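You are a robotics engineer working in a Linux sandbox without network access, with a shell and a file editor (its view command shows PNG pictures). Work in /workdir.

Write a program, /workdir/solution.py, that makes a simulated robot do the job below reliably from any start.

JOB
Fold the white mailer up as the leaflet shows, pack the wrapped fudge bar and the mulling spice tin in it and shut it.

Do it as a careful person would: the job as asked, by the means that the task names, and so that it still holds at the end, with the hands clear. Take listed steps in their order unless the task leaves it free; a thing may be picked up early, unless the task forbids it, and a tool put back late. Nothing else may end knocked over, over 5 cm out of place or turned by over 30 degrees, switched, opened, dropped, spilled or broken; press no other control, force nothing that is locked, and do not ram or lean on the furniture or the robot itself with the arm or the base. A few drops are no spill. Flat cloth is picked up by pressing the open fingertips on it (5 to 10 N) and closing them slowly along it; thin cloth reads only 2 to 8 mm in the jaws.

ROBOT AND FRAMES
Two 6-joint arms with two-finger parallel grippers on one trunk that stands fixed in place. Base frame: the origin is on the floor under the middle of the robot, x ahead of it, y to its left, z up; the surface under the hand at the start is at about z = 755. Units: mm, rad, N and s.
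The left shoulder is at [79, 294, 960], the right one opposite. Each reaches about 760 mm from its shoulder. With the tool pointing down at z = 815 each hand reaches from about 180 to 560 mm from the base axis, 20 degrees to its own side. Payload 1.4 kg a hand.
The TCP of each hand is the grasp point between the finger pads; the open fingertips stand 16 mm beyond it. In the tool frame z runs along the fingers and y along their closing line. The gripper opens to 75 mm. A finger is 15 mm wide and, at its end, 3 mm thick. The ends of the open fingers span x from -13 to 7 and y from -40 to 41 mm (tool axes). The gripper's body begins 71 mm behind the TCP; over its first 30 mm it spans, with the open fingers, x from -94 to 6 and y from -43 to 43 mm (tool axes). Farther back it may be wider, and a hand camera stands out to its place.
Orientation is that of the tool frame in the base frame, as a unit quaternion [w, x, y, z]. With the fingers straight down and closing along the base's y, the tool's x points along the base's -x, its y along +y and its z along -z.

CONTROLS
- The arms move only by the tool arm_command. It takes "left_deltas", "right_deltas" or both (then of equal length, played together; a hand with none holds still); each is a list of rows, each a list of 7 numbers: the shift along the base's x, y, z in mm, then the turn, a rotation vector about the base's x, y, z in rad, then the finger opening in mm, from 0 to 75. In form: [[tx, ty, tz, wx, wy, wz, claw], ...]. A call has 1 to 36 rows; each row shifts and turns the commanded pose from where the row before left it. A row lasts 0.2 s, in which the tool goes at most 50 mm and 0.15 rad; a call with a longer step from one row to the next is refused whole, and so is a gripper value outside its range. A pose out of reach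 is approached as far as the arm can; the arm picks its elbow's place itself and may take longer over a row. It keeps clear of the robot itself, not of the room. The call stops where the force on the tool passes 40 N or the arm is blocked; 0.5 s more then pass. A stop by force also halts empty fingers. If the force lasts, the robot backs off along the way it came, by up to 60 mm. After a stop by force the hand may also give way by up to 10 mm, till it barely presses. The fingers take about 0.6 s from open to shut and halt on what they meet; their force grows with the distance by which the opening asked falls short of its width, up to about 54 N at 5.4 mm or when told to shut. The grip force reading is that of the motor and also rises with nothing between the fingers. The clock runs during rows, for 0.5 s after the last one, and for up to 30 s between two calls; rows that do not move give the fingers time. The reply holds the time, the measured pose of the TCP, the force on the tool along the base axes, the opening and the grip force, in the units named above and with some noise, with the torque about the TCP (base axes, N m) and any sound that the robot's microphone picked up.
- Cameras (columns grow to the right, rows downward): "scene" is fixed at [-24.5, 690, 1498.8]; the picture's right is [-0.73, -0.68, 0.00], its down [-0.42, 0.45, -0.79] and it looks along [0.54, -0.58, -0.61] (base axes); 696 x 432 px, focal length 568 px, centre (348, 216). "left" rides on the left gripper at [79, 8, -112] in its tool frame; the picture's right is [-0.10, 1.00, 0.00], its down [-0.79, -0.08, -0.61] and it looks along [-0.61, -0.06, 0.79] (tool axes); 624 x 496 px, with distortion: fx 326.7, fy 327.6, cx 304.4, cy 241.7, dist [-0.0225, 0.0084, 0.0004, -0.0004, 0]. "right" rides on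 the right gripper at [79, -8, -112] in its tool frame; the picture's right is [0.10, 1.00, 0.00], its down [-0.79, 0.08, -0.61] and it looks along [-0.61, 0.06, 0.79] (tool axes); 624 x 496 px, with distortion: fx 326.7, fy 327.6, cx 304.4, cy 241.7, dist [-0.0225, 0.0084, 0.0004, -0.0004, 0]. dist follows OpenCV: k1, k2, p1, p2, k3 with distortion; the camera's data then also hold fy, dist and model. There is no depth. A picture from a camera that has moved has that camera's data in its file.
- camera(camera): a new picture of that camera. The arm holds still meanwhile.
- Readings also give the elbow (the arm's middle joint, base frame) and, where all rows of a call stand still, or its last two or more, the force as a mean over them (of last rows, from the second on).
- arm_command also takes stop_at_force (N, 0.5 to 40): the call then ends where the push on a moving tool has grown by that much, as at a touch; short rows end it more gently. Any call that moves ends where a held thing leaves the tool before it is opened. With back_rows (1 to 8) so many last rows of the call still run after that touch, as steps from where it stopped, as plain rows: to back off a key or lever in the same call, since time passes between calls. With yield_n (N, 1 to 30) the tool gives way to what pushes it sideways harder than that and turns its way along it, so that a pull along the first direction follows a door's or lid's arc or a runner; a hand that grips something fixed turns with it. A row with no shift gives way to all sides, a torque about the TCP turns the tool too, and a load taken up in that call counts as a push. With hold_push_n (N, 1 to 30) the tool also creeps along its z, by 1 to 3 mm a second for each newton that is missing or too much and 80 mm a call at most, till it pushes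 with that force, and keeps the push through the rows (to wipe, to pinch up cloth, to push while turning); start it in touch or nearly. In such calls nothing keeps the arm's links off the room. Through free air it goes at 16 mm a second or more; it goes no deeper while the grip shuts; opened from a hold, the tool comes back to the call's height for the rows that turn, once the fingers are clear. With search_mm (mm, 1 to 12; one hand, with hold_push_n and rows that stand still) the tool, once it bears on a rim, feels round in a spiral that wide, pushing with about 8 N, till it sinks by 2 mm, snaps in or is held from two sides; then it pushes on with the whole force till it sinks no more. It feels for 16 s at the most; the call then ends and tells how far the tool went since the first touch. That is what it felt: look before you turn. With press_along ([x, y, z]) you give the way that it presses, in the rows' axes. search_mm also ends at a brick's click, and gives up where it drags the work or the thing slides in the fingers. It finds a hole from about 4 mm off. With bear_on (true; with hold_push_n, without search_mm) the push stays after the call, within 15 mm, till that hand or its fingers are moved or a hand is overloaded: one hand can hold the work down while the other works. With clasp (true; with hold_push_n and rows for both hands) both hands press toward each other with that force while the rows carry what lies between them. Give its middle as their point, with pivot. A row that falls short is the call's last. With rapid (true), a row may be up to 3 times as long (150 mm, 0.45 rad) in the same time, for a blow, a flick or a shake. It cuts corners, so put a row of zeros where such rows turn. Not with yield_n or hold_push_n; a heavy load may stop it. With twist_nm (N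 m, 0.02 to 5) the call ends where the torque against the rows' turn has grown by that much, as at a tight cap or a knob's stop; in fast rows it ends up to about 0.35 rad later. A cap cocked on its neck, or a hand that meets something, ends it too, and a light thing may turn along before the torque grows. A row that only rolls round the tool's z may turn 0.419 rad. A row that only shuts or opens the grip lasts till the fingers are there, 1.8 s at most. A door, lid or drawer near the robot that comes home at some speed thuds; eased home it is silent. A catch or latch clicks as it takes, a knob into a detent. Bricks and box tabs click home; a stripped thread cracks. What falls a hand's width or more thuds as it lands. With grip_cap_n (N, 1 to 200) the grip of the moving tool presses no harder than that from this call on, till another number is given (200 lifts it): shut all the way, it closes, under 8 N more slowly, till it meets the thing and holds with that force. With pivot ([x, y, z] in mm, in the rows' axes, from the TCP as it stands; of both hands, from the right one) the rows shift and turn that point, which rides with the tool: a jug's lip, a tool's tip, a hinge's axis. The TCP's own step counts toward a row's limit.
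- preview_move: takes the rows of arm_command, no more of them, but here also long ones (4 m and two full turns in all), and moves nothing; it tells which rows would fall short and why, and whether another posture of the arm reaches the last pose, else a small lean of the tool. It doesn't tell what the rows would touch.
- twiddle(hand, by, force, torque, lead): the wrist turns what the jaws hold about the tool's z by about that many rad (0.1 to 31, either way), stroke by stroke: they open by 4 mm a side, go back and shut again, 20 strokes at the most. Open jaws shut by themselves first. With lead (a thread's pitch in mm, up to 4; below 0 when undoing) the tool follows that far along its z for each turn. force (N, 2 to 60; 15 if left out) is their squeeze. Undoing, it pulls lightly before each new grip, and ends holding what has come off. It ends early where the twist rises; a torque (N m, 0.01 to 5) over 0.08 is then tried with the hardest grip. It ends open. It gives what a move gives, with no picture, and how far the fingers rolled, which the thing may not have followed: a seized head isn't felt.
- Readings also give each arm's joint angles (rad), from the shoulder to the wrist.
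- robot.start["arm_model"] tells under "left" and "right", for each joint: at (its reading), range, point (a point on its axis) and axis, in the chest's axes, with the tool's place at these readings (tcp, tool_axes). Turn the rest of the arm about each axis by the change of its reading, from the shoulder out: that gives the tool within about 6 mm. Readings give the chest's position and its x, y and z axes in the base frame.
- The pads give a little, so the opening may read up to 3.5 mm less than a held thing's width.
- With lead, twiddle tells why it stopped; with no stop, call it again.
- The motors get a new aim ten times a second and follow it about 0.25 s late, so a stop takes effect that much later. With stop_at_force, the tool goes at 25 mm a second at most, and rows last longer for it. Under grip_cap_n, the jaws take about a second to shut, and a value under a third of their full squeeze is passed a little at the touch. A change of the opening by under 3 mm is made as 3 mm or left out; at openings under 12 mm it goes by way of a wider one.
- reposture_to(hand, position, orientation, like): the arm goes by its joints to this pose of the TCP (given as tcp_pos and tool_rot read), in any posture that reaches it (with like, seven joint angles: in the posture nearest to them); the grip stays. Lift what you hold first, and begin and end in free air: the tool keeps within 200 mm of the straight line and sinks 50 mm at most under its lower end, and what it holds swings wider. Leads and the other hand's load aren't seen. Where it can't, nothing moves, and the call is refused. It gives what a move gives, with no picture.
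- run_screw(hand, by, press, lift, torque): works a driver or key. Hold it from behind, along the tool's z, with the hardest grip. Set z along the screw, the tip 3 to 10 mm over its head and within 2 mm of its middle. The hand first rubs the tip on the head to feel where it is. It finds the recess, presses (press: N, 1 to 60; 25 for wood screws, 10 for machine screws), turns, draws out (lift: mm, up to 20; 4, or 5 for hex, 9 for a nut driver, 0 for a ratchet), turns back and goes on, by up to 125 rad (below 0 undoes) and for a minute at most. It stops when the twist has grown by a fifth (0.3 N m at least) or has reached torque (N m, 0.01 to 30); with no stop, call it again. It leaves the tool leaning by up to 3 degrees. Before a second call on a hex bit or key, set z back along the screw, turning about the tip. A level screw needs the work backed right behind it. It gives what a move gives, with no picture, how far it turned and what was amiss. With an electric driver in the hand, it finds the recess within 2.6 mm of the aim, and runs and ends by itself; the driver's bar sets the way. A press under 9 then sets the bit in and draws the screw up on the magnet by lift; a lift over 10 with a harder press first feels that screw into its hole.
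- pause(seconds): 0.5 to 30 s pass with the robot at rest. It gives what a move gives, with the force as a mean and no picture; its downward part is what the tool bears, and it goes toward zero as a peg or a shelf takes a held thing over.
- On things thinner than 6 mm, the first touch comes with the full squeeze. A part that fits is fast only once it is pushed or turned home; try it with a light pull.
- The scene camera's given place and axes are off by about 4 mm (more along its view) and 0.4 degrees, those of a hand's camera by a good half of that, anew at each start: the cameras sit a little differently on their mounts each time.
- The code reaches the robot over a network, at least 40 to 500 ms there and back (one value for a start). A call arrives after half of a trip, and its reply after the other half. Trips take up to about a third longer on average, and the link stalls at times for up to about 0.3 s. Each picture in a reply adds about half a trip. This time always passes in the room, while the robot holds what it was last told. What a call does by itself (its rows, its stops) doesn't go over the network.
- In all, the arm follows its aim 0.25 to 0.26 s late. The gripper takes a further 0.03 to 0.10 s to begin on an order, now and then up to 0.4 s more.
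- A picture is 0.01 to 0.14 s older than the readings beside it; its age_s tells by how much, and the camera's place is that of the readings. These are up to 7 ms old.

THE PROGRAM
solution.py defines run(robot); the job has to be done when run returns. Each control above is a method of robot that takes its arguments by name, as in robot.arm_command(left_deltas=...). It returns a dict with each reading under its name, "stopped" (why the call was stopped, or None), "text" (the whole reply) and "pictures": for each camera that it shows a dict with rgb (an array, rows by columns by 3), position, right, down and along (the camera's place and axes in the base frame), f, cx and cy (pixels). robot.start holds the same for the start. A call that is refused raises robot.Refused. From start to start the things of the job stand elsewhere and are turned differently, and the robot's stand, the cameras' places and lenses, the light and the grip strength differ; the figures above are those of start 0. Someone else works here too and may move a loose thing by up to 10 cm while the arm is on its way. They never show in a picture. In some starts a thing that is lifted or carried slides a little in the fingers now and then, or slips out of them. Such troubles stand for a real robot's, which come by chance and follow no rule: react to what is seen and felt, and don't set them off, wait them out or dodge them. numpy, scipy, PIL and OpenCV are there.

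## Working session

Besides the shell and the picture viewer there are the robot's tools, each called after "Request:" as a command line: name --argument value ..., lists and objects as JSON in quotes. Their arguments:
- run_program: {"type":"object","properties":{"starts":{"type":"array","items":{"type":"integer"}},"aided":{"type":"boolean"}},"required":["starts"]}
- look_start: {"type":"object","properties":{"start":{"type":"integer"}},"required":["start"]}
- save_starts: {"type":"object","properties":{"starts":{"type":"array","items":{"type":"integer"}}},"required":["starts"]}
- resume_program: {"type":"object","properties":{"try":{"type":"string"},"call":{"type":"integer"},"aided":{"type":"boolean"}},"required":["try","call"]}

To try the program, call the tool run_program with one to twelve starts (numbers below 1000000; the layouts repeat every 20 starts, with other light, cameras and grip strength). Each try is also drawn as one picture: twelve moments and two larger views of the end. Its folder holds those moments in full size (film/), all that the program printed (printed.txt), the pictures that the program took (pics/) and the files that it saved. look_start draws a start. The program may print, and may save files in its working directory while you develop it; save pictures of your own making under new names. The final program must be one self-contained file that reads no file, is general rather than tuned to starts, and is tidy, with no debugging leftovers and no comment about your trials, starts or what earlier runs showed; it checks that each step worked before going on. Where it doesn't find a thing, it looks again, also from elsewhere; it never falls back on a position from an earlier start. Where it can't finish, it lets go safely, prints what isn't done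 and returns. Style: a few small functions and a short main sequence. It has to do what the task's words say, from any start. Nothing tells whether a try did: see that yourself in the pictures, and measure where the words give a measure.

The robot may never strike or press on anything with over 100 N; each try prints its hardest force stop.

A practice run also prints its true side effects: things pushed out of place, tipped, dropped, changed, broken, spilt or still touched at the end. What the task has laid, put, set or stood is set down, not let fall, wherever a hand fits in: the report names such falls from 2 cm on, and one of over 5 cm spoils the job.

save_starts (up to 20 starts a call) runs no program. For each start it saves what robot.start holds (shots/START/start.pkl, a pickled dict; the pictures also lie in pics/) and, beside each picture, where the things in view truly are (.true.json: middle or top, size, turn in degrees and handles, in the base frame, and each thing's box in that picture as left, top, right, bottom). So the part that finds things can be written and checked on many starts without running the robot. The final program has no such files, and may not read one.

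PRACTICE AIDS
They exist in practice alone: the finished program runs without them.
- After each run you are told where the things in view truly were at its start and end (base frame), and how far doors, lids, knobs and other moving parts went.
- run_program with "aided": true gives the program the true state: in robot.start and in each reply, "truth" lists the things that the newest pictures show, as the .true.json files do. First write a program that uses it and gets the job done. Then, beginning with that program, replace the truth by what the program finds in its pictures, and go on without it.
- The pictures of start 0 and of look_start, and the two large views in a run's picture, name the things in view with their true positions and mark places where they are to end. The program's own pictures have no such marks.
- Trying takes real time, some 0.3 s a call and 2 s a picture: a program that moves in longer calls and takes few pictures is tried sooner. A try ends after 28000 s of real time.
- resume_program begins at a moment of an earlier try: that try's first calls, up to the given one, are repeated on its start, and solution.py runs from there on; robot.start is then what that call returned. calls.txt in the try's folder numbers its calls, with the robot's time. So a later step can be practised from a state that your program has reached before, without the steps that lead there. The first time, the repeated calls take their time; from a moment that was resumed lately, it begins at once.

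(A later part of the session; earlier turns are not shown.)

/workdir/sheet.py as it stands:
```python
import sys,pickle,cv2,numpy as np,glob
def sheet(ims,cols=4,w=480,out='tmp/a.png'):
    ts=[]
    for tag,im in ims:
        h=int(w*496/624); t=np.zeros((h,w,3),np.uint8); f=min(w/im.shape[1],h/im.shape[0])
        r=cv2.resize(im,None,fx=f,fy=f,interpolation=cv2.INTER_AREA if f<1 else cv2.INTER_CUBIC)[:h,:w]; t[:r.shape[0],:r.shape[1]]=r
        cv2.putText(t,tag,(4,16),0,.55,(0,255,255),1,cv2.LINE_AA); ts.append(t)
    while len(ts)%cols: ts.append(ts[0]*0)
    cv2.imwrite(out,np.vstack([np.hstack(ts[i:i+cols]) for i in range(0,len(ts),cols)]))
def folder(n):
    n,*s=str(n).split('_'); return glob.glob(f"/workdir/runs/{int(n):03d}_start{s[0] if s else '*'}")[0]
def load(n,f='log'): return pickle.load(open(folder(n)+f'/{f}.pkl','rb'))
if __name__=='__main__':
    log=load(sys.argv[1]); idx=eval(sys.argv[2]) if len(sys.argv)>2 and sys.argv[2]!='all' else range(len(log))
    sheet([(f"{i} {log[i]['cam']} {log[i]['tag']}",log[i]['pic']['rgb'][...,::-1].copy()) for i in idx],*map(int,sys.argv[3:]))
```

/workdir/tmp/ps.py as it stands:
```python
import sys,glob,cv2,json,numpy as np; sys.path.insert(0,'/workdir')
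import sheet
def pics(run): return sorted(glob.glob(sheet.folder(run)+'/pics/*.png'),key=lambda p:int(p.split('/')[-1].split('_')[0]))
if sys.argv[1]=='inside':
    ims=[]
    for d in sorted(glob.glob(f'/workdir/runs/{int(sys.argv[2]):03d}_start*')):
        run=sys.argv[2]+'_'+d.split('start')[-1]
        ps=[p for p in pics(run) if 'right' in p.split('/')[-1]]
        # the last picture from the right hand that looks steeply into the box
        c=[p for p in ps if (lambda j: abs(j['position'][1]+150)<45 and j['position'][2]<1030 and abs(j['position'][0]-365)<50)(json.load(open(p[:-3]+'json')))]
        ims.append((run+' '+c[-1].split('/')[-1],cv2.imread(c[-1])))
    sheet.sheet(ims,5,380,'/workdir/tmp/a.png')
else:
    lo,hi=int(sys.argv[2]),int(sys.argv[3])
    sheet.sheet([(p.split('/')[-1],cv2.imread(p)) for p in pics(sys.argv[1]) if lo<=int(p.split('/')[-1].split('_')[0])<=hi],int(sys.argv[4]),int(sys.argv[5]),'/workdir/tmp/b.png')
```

```bash
cd /workdir; ls runs | tail -12; ls runs/076_start213 runs/076_start213/film; for d in runs/076_start*; do echo "== $d"; cat $d/printed.txt | tail -8; done; grep -n -i -E "start [0-9]|trial|earlier run|debug|truth|imwrite|open\(|pickle|TODO" solution.py | head
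```

```text
074_start238
075_start222
076_start210
076_start211
076_start212
076_start213
076_start214
076_start215
076_start216
076_start217
076_start218
076_start219
runs/076_start213:
calls.txt
film
film.png
pics
printed.txt
solution.py

runs/076_start213/film:
00_0s.png
01_34s.png
02_86s.png
03_124s.png
04_180s.png
05_259s.png
06_409s.png
07_577s.png
08_711s.png
09_834s.png
10_1029s.png
11_1152s.png
== runs/076_start210
The mailer is folded, packed and shut.
== runs/076_start211
Trouble: the spice tin is not where it was seen
The mailer is folded, packed and shut.
== runs/076_start212
The mailer is folded, packed and shut.
== runs/076_start213
Trouble: the left wing stays flat
Trouble: the front wall does not stand
Trouble: the lid does not bend
The mailer is folded, packed and shut.
== runs/076_start214
The mailer is folded, packed and shut.
== runs/076_start215
The mailer is folded, packed and shut.
== runs/076_start216
The mailer is folded, packed and shut.
== runs/076_start217
The mailer is folded, packed and shut.
== runs/076_start218
Trouble: the front wall does not stand
The mailer is folded, packed and shut.
== runs/076_start219
The mailer is folded, packed and shut.
305:        scattered trials are drawn toward the steps near them, and the one that explains most of them is kept."""
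313:            trials = random.normal(size=(40, len(x))) * spread
314:            trials *= (np.linspace(0, 0.6 * reach, 40) / (np.abs(trials @ J.T).mean(1) + reach / 4))[:, None]
316:                miss = offset - (trials @ J.T)[..., None]
319:                score = IMAGE_WEIGHT * np.max(weight * near, 2).sum(1) - np.sum(((x + trials) / spread) ** 2, 1)
320:                trials += np.linalg.solve(J.T @ (pull.sum(2)[..., None] * J) + np.diag(spread ** -2),
321:                                          (np.sum(pull * miss, 2) @ J - (x + trials) / spread ** 2)[..., None])[..., 0]
322:            x = x + trials[score.argmax()]
```

```bash
cd /workdir; cat > tmp/ends.py <<'E'
import sys,glob,cv2; sys.path.insert(0,'/workdir')
import sheet
ims=[]
for d in sorted(glob.glob('/workdir/runs/076_start*')):
    p=sorted(glob.glob(d+'/film/*.png'))[-1]
    ims.append((d.split('start')[-1],cv2.imread(p)))
print(ims[0][1].shape)
sheet.sheet(ims,4,480,'/workdir/tmp/b.png')
E
python3 tmp/ends.py; cmp solution.py runs/076_start213/solution.py && echo "same as the tried one"
```

```text
(400, 640, 3)
same as the tried one
```

View /workdir/tmp/b.png

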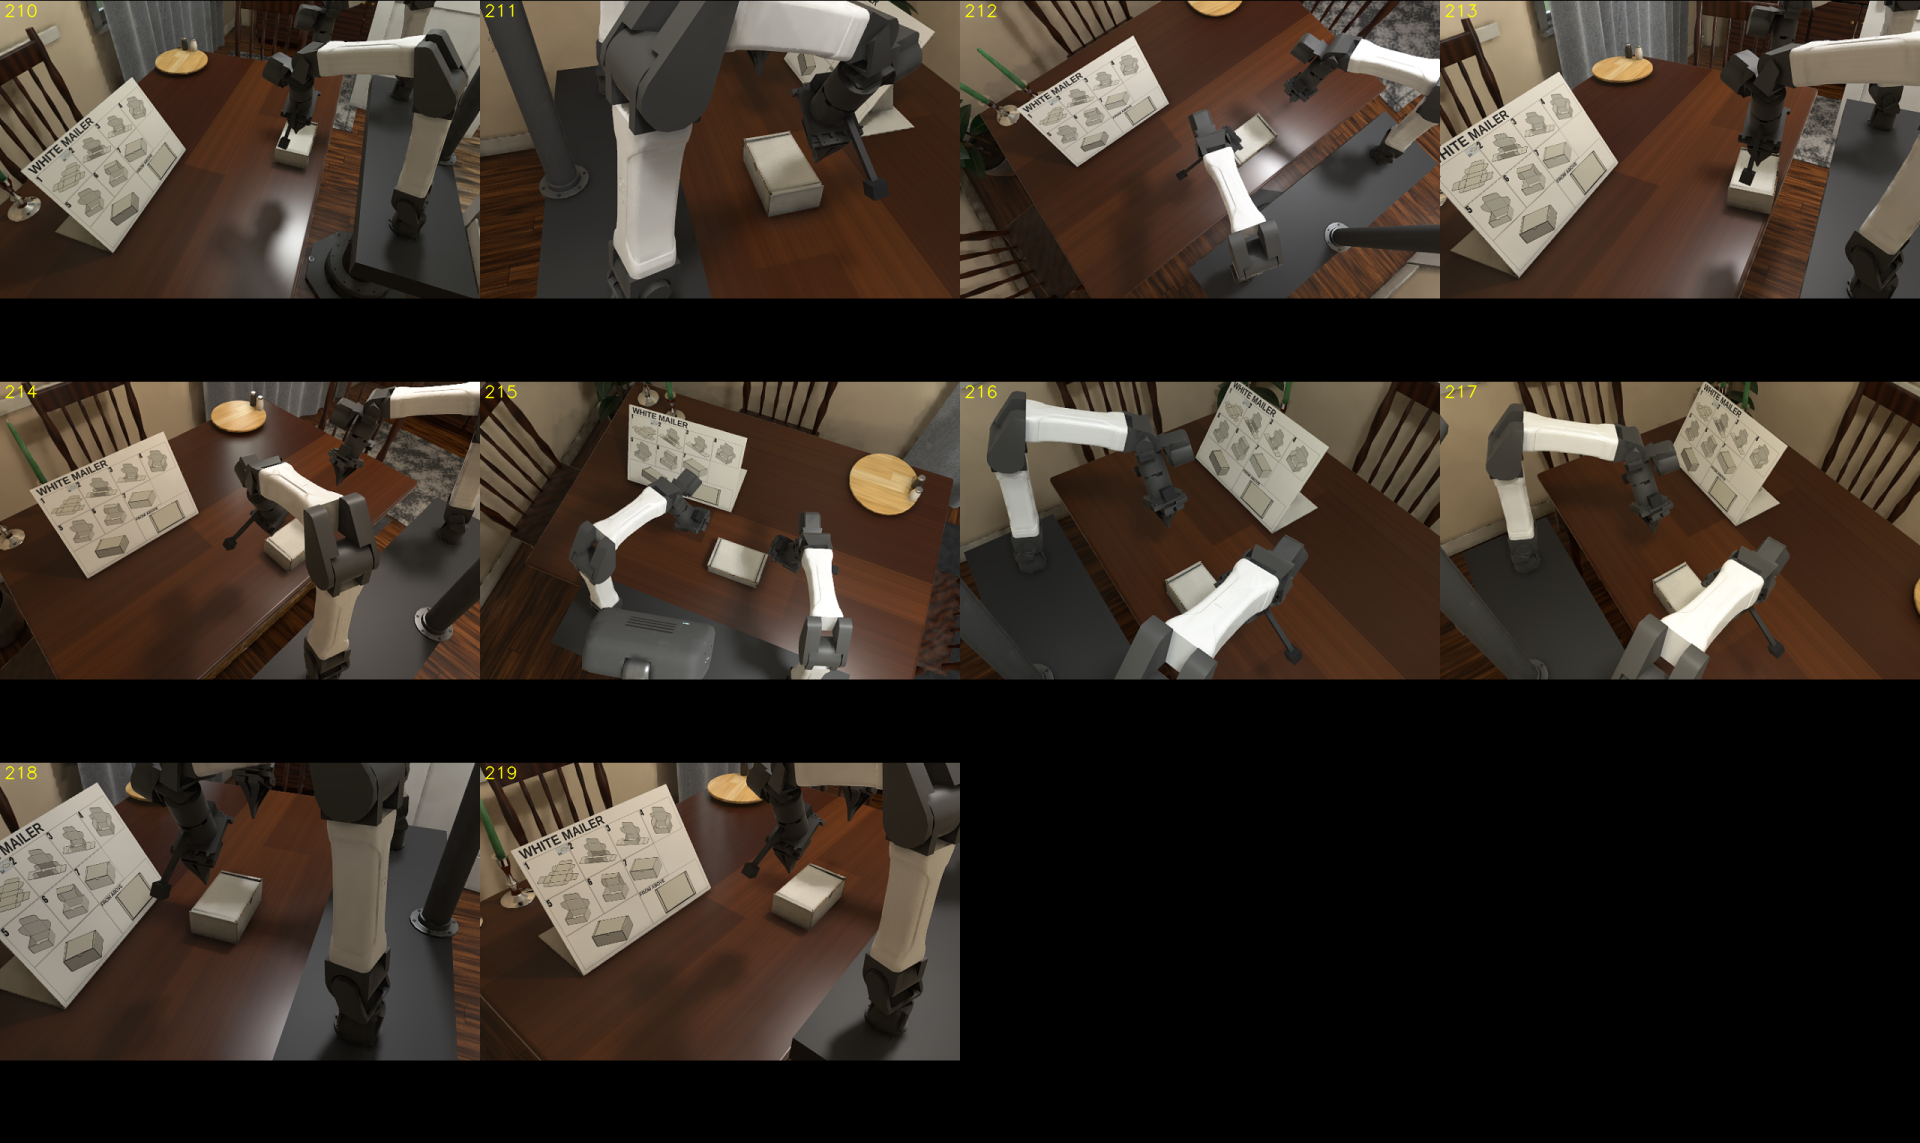

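View /workdir/runs/076_start213/film.png

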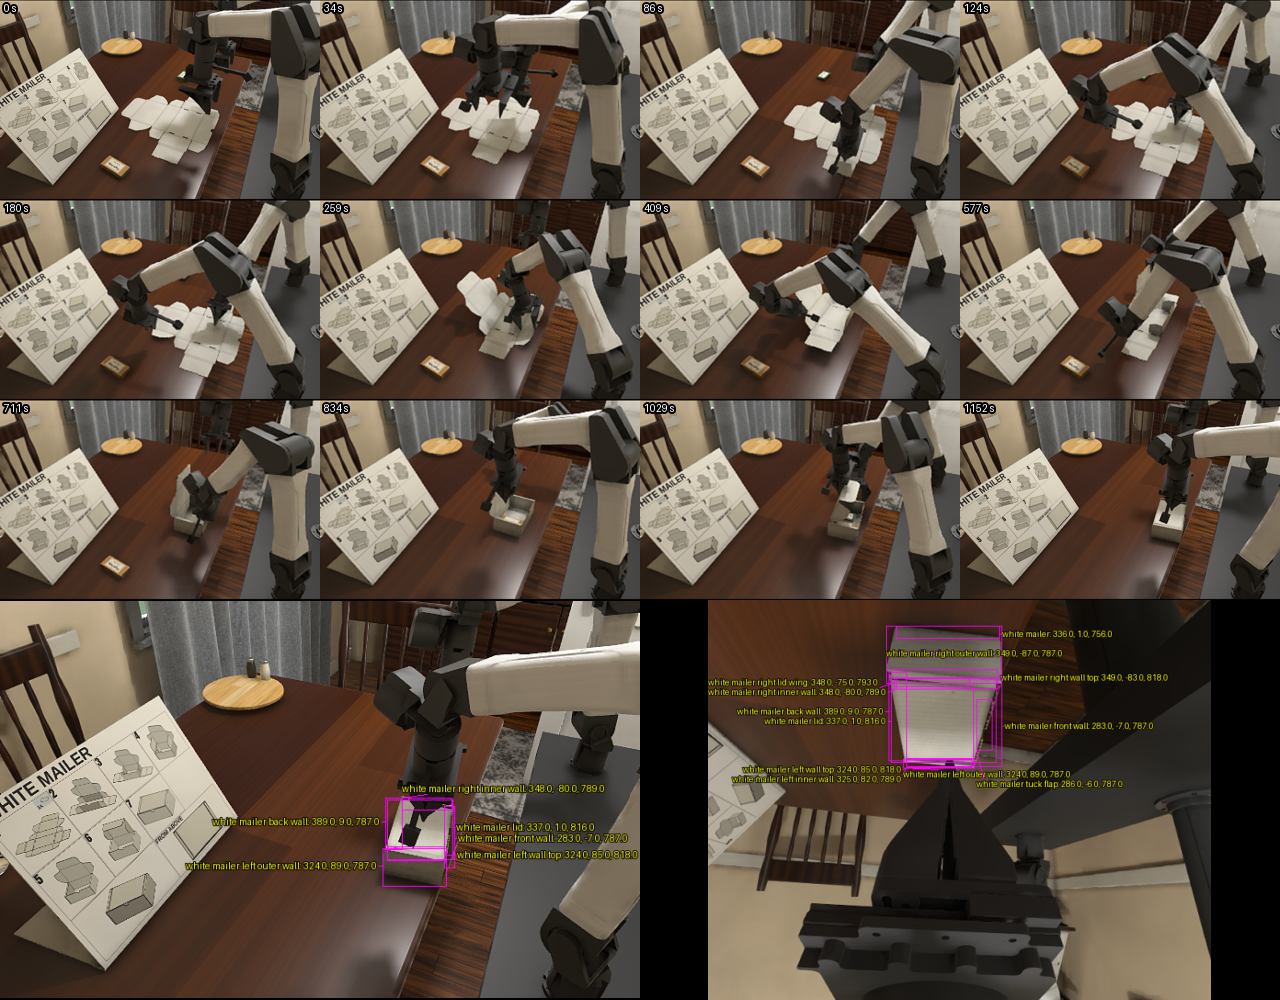

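```bash
cd /workdir; ls runs/076_start213/pics/*.png | xargs -n1 basename | sort -n | tr '\n' ' ' | tail -c 1400; echo; tail -n 130 runs/076_start213/calls.txt | cut -c1-150 | head -20; grep -n "does not bend" -B60 -A25 src/c_steps.py | cut -c1-130
```

```text
000_left.png 000_right.png 000_scene.png 001_scene.png 005_left.png 009_left.png 014_left.png 017_left.png 023_right.png 028_right.png 033_right.png 037_right.png 041_left.png 045_right.png 049_left.png 052_left.png 060_left.png 062_left.png 070_left.png 074_left.png 092_left.png 102_left.png 105_left.png 109_left.png 127_left.png 142_left.png 144_left.png 147_left.png 154_left.png 156_left.png 163_left.png 166_left.png 178_left.png 200_left.png 202_left.png 207_left.png 228_left.png 230_left.png 233_left.png 240_left.png 262_left.png 264_right.png 271_left.png 278_left.png 289_left.png 294_left.png 301_right.png 312_right.png 316_right.png 321_left.png 333_left.png 338_left.png 343_right.png 354_right.png 358_right.png 364_left.png 382_left.png 390_right.png 410_left.png 412_left.png 415_left.png 419_left.png 423_left.png 429_left.png 438_left.png 441_right.png 443_right.png 446_right.png 449_right.png 453_right.png 460_right.png 469_right.png 472_left.png 497_left.png 499_right.png 506_left.png 519_left.png 521_left.png 529_right.png 543_right.png 545_left.png 548_right.png 554_left.png 570_left.png 572_left.png 578_left.png 581_right.png 586_left.png 601_left.png 621_left.png 623_right.png 
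436 888.6 s arm_command
437 895.4 s pause
438 898.2 s arm_command
439 900.3 s arm_command
440 902.1 s arm_command
441 904.9 s arm_command
442 907.1 s arm_command
443 908.1 s arm_command
444 908.4 s camera
445 911.4 s arm_command
446 911.6 s camera
447 914.6 s arm_command
448 916.2 s arm_command
449 917.1 s arm_command
450 918.1 s arm_command
451 919.5 s arm_command
452 920.5 s arm_command
453 920.8 s camera
454 925.9 s arm_command
455 929.7 s arm_command
628-    flap_force, torque = 3.8 * (flap - rest['flap']) / 31, 35 + 3.9 * (lid - rest['lid'])
629-    lid_force = max(0.2, (torque - flap_force * (31 + 105 * np.cos(np.radians(flap)))) / 69)
630-    pose, grip = astride(front, rear)
631-    return At(pose, lid_force * on_lid + flap_force * on_flap, grip)
632-
633-
634-def bend_lid(b):
635-    """Push the lid well over, so that it stays a third shut and the fingers can get astride it and its flap."""
636-    rest = b.angles['lid']
637-    start = push_lid(rest, 0, 0, lever=88, gap=10)
638-    b.go(LEFT, At(shift(0, 110, 70) @ start.pose, grip=0), shift(z=55) @ start.pose)
639-    b.settle(LEFT)
640-    b.go(LEFT, start, step=10)
641-    path = [push_lid(a, np.interp(a - rest, (0, 20, 50), (0, 1.6, 2.6)), 0, 0, 88, 1.5)
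642-            for a in np.linspace(rest, 57, 12)]
643-    b.steer({LEFT: (path, (1, 0, 1))}, 3)
644-    b.wait(8)
645-    b.go(LEFT, push_lid(45, 1, 0, 0, 88), push_lid(30, 0, 0, 0, 88, 5), step=8)
646-    b.go(LEFT, shift(z=50) @ b.aim(LEFT))
647-    b.angles['lid'] = 33
648-
649-
650-def tuck_flap(b):
651-    """With the lid half down, bend the flap under and steer it in behind the front wall. Gives the fingers' opening."""
652-    rest = b.angles
653-    start, lid = push_lid(rest['lid'], 0, 74, -10, 72, 4), np.clip(rest['lid'] + 8, 47, 51)
654-    b.go(LEFT, At(shift(0, 60, 70) @ start.pose, grip=74), shift(z=45) @ start.pose)
655-    b.settle(LEFT)
656-    b.go(LEFT, start, push_lid(lid, np.clip((lid - rest['lid']) / 12, 0, 1), 74, -9), step=6)
657-    path = [pinch_lid(lid, rest['flap'], rest, gap) for gap in (9, 4)]
658-    path += [pinch_lid(lid, flap, rest) for flap in np.linspace(rest['flap'] + 6, 116, 6)]
659-    path += [pinch_lid(a, 116, rest) for a in (*np.linspace(lid + 2, 68, 7), 68)]
660-    b.steer({LEFT: (path, (1, 0, 1.5))}, 4)
661-    return path[-1].grip
662-
663-
664-def press_lid(b, grip):
665-    """Let go of the flap, which has entered, and press the lid home with the rear fingertip."""
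666-    stages = (70, 4, 26), (72, 4, 18), (74, 4, 11), (77, 4, 5), (80, 4, 0), (85, 5, -2), (91, 8, -4)
667-    b.go(LEFT, *[push_lid(lid, force, grip + 3.1 * k, slope) for k, (lid, force, slope) in enumerate(stages)], step=6)
668-    b.wait(5)
669-    b.go(LEFT, b.aim(LEFT), shift(z=50) @ b.aim(LEFT))
670-    park(b, LEFT)
671-
672-
673-def shut_lid(b):
674-    """The right hand leans on the side wall, clear of the wing that slides in past it."""
675-    rim = hand(RIGHT, (0, 84.5, 64), -90, 61)
676-    loose = {'lid': (-12, 92), 'flap': (50, 120)}
677-    survey(b, LEFT, loose, ({}, {'lid': 10, 'flap': 78}))
678-    if b.angles['lid'] < 82:
679-        b.go(RIGHT, At(shift(0, -60, 50) @ rim, grip=64))
680-        b.approach(RIGHT, hand(RIGHT, (0, 105, 94), -90, 52))
681-        b.go(RIGHT, shift(0, -8, 30) @ rim)
682-        b.settle(RIGHT)
683-        with leaning(b, RIGHT, rim, 17, 64):
684-            survey(b, LEFT, loose)
685-            if b.angles['lid'] < 25:
686-                bend_lid(b)
687-                survey(b, LEFT, {**loose, 'lid': (-12, 65)})
688:            require(b.angles['lid'] >= 25, 'the lid does not bend')
689-            press_lid(b, tuck_flap(b))
690-    for s in SIDES:
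691-        survey(b, s, {'lid': (20, 92)}, ({'back': 90, 'lid': 91, 'flap': 88}, {'lid': 52, 'flap': 65}))
692-        require(b.angles['lid'] >= 82, 'the lid does not stay shut')
693-
694-
695-# ---------------------------------------------------------------- the job
696-
697-STEPS = (('find the mailer', find_mailer),
698-         ('find the fudge bar', partial(clear_work_place, item=FUDGE)),
699-         ('find the spice tin', partial(clear_work_place, item=TIN)),
700-         ('raise the lid', raise_lid),
701-         ('fold the front wall up', fold_front),
702-         ('fold the back wall up', fold_back),
703-         *[(f'fold the {SIDES[s]} {ENDS[end]} ear in', partial(fold_ear, s=s, end=end)) for end in ENDS for s in SIDES],
704-         ('lock the left side wall', partial(lock_side, s=LEFT)),
705-         ('lock the right side wall', partial(lock_side, s=RIGHT)),
706-         ('pack the fudge bar', partial(pack, item=FUDGE)),
707-         ('pack the spice tin', partial(pack, item=TIN)),
708-         ('fold the tuck flap', fold_flap),
709-         ('fold the left wing', partial(fold_wing, s=LEFT)),
710-         ('fold the right wing', partial(fold_wing, s=RIGHT)),
711-         ('shut the lid', shut_lid))
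712-
713-
```

```bash
cd /workdir; sed -n '/^def run(/,$p' src/c_steps.py; grep -n "^def \|^class " src/c_steps.py src/b_bench.py
```

```text
def run(robot):
    b = Bench(robot)
    for k, (_, step) in enumerate(STEPS):
        if not attempt(b, step):
            print('Not done:', '; '.join(what for what, _ in STEPS[k:]))
            return
    print('The mailer is folded, packed and shut.')
src/c_steps.py:6:def leaning(b, s, pose, force, grip):
src/c_steps.py:18:def holding_front(b, s):
src/c_steps.py:37:def holding_lid(b, s, force):
src/c_steps.py:53:def short_of_leaflet(b, x, y, beyond):
src/c_steps.py:58:def drag(b, goal, loose={}):
src/c_steps.py:79:def spring(angle, rest):
src/c_steps.py:84:def peel(b, name, crease, out, length, behind, yaw, pitch, force):
src/c_steps.py:107:def from_side(x, y, z):
src/c_steps.py:112:def raise_lid(b):
src/c_steps.py:142:def ears_of(wall):
src/c_steps.py:147:def fold_front(b):
src/c_steps.py:184:def push_back_wall(b):
src/c_steps.py:206:def fold_back(b):
src/c_steps.py:223:def flatten_wing(b):
src/c_steps.py:238:def push_ear(b, s, end):
src/c_steps.py:262:def fold_ear(b, s, end):
src/c_steps.py:281:def side_wall(s, outer=90, top=82, inner=98):
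src/c_steps.py:286:def rolling(s, total):
src/c_steps.py:299:def roll_side(b, s):
src/c_steps.py:311:def gather_side(b, s):
src/c_steps.py:321:def seat_tabs(b, s):
src/c_steps.py:342:def lock_side(b, s):
src/c_steps.py:368:def level(pose):
src/c_steps.py:372:def corners(item, pose):
src/c_steps.py:376:def look_inside(b, item):
src/c_steps.py:388:def look_on_table(b, item, x, y):
src/c_steps.py:394:def search(b, item):
src/c_steps.py:407:def draw_nearer(b, item, pose):
src/c_steps.py:421:def find(b, item):
src/c_steps.py:431:def cramped(pose):
src/c_steps.py:437:def hovering(pose, height):
src/c_steps.py:442:def easiest_way(b, s, pose, margin=0):
src/c_steps.py:462:def pick(b, item, pose):
src/c_steps.py:486:def holds(b, item):
src/c_steps.py:490:def set_down(b, item, tips):
src/c_steps.py:498:def clear_work_place(b, item):
src/c_steps.py:514:def hold_on_item(b, item, view):
src/c_steps.py:525:def carry_in(b, item, pose):
src/c_steps.py:543:def pack(b, item):
src/c_steps.py:553:def bend_flap(b):
src/c_steps.py:573:def fold_flap(b):
src/c_steps.py:582:def fold_wing(b, s):
src/c_steps.py:612:def astride(front, rear):
src/c_steps.py:618:def push_lid(lid, force, grip, slope=0, lever=69, gap=0):
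src/c_steps.py:624:def pinch_lid(lid, flap, rest, gap=0):
src/c_steps.py:634:def bend_lid(b):
src/c_steps.py:650:def tuck_flap(b):
src/c_steps.py:664:def press_lid(b, grip):
src/c_steps.py:673:def shut_lid(b):
src/c_steps.py:714:def attempt(b, step, tries=6):
src/c_steps.py:726:def run(robot):
src/b_bench.py:9:class At(NamedTuple):
src/b_bench.py:17:class Bench:
src/b_bench.py:151:def row_count(start, end, step):
src/b_bench.py:157:def outlook(b, s):
src/b_bench.py:164:def park(b, *hands):
src/b_bench.py:168:def survey(b, s, loose={}, shapes=({},)):
src/b_bench.py:178:def let_go(b):
src/b_bench.py:192:def calibrate(b, sightings):
src/b_bench.py:208:def sight_blank(b, s, pose, first):
src/b_bench.py:218:def find_mailer(b):
```

```bash
cd /workdir; python3 tmp/ps.py 76_213 545 630 4 470; sed -n 1,82p src/c_steps.py; sed -n 712,735p src/c_steps.py
```

```text
# ---------------------------------------------------------------- holding the mailer

@contextmanager
def leaning(b, s, pose, force, grip):
    """Keep a hand pressed down on the mailer meanwhile."""
    b.go(s, At(shift(z=50) @ pose, grip=grip), shift(z=7) @ pose)
    b.go(s, pose, At(pose, down(force)), step=5)
    require(np.linalg.norm(b.trail(s)) < 25, f'the {SIDES[s]} hand has slipped off the mailer')
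    yield
    pose = b.aim(s)
    b.go(s, pose, shift(z=70) @ pose)
    park(b, s)


@contextmanager
def holding_front(b, s):
    """Grip the front wall, set it upright, bring the mailer to the work place by it and keep it down there."""
    def grip_at(angle):
        return panel_poses({'front': angle})['front'] @ rigid(ry(-90), (-98, s * 41, 1.5)) @ hand(s, (0, 0, 0), -90, 45)
    pose = grip_at(b.angles['front'])
    b.go(s, At(shift(-12, s * 70, 100) @ pose, grip=32), withdrawn(pose, 50), pose)
    b.grip(s, 0)
    require(b.arms[s].width > 0.7, 'the front wall is not between the fingers')
    b.mailer, b.angles['front'] = WORK_PLACE, 88
    b.go(s, grip_at(88), step=8)
    b.settle(s)
    b.go(s, At(grip_at(88), down(8)))
    yield
    pose = b.aim(s)
    b.go(s, pose, *[At(pose, grip=30)] * 4, withdrawn(pose, 50), shift(-12, s * 70, 100) @ pose)
    park(b, s)


@contextmanager
def holding_lid(b, s, force):
    """Grip the raised lid from the side, set the back wall upright by it and keep it pressed down."""
    def grip_at(angles):
        return panel_poses(angles)['lid'] @ rigid(ry(90), (150, s * 62, 1.5)) @ hand(s, (0, 0, 0), -90, 72)
    pose = grip_at(b.angles)
    b.go(s, hand(s, (20, 230, 160), -90, 55), At(withdrawn(pose, 110), grip=34), pose)
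    b.grip(s, 0, rows=4)
    require(b.arms[s].width > 0.7, 'the lid is not between the fingers')
    b.angles.update(back=89, lid=0)
    b.go(s, At(grip_at(b.angles), down(force)), step=8)
    yield
    pose = b.aim(s)
    b.go(s, pose, *[At(pose, grip=34)] * 4, withdrawn(pose, 110))
    park(b, s)


def short_of_leaflet(b, x, y, beyond):
    """A place for the mailer that lies only so far beyond its first one, behind which the leaflet stands."""
    return shift(min(x, b.first_place[0, 3] + beyond), y, TABLE)


def drag(b, goal, loose={}):
    """Slide the blank to a place on the table, with both hands pressed on its side flaps."""
    poses = {s: hand(s, (-15, 170, 3), -90, 22) for s in SIDES}
    for _ in range(5):
        b.move({s: [At(shift(z=60) @ pose, grip=0)] for s, pose in poses.items()}, step=45)
        b.approach(LEFT, shift(z=60) @ poses[LEFT], loose)
        way = inv(b.mailer) @ goal
        if np.linalg.norm(way[:3, 3]) < 12 and abs(yaw_of(way)) < 4:
            return
        ends = {s: blend(np.eye(4), way, 1.35) @ pose for s, pose in poses.items()}
        pushes = {s: down(6) + 2.7 * unit((ends[s] - poses[s])[:3, 3]) for s in SIDES}
        b.move({s: [shift(z=7) @ pose] for s, pose in poses.items()})
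        b.move({s: [pose, At(pose, down(6)), At(pose, pushes[s]), At(ends[s], pushes[s]), At(ends[s], down(3))]
                for s, pose in poses.items()}, step=12)
        b.move({s: [end, shift(z=30) @ end] for s, end in ends.items()})
        b.mailer = goal
    raise Stuck('the mailer does not slide')


# ---------------------------------------------------------------- front and back walls

def spring(angle, rest):
    """The torque (N mm) with which the crease of the front or back wall resists."""
    return 6 * np.clip(angle - rest, 0, 0.3 * angle + 12)



def attempt(b, step, tries=6):
    """Do a step, which checks its own result. After a failure let go and begin it anew."""
    for _ in range(tries):
        try:
            step(b)
            return True
        except (Stuck, b.robot.Refused) as trouble:
            print('Trouble:', trouble)
            let_go(b)
    return False


def run(robot):
    b = Bench(robot)
    for k, (_, step) in enumerate(STEPS):
        if not attempt(b, step):
            print('Not done:', '; '.join(what for what, _ in STEPS[k:]))
            return
    print('The mailer is folded, packed and shut.')
```

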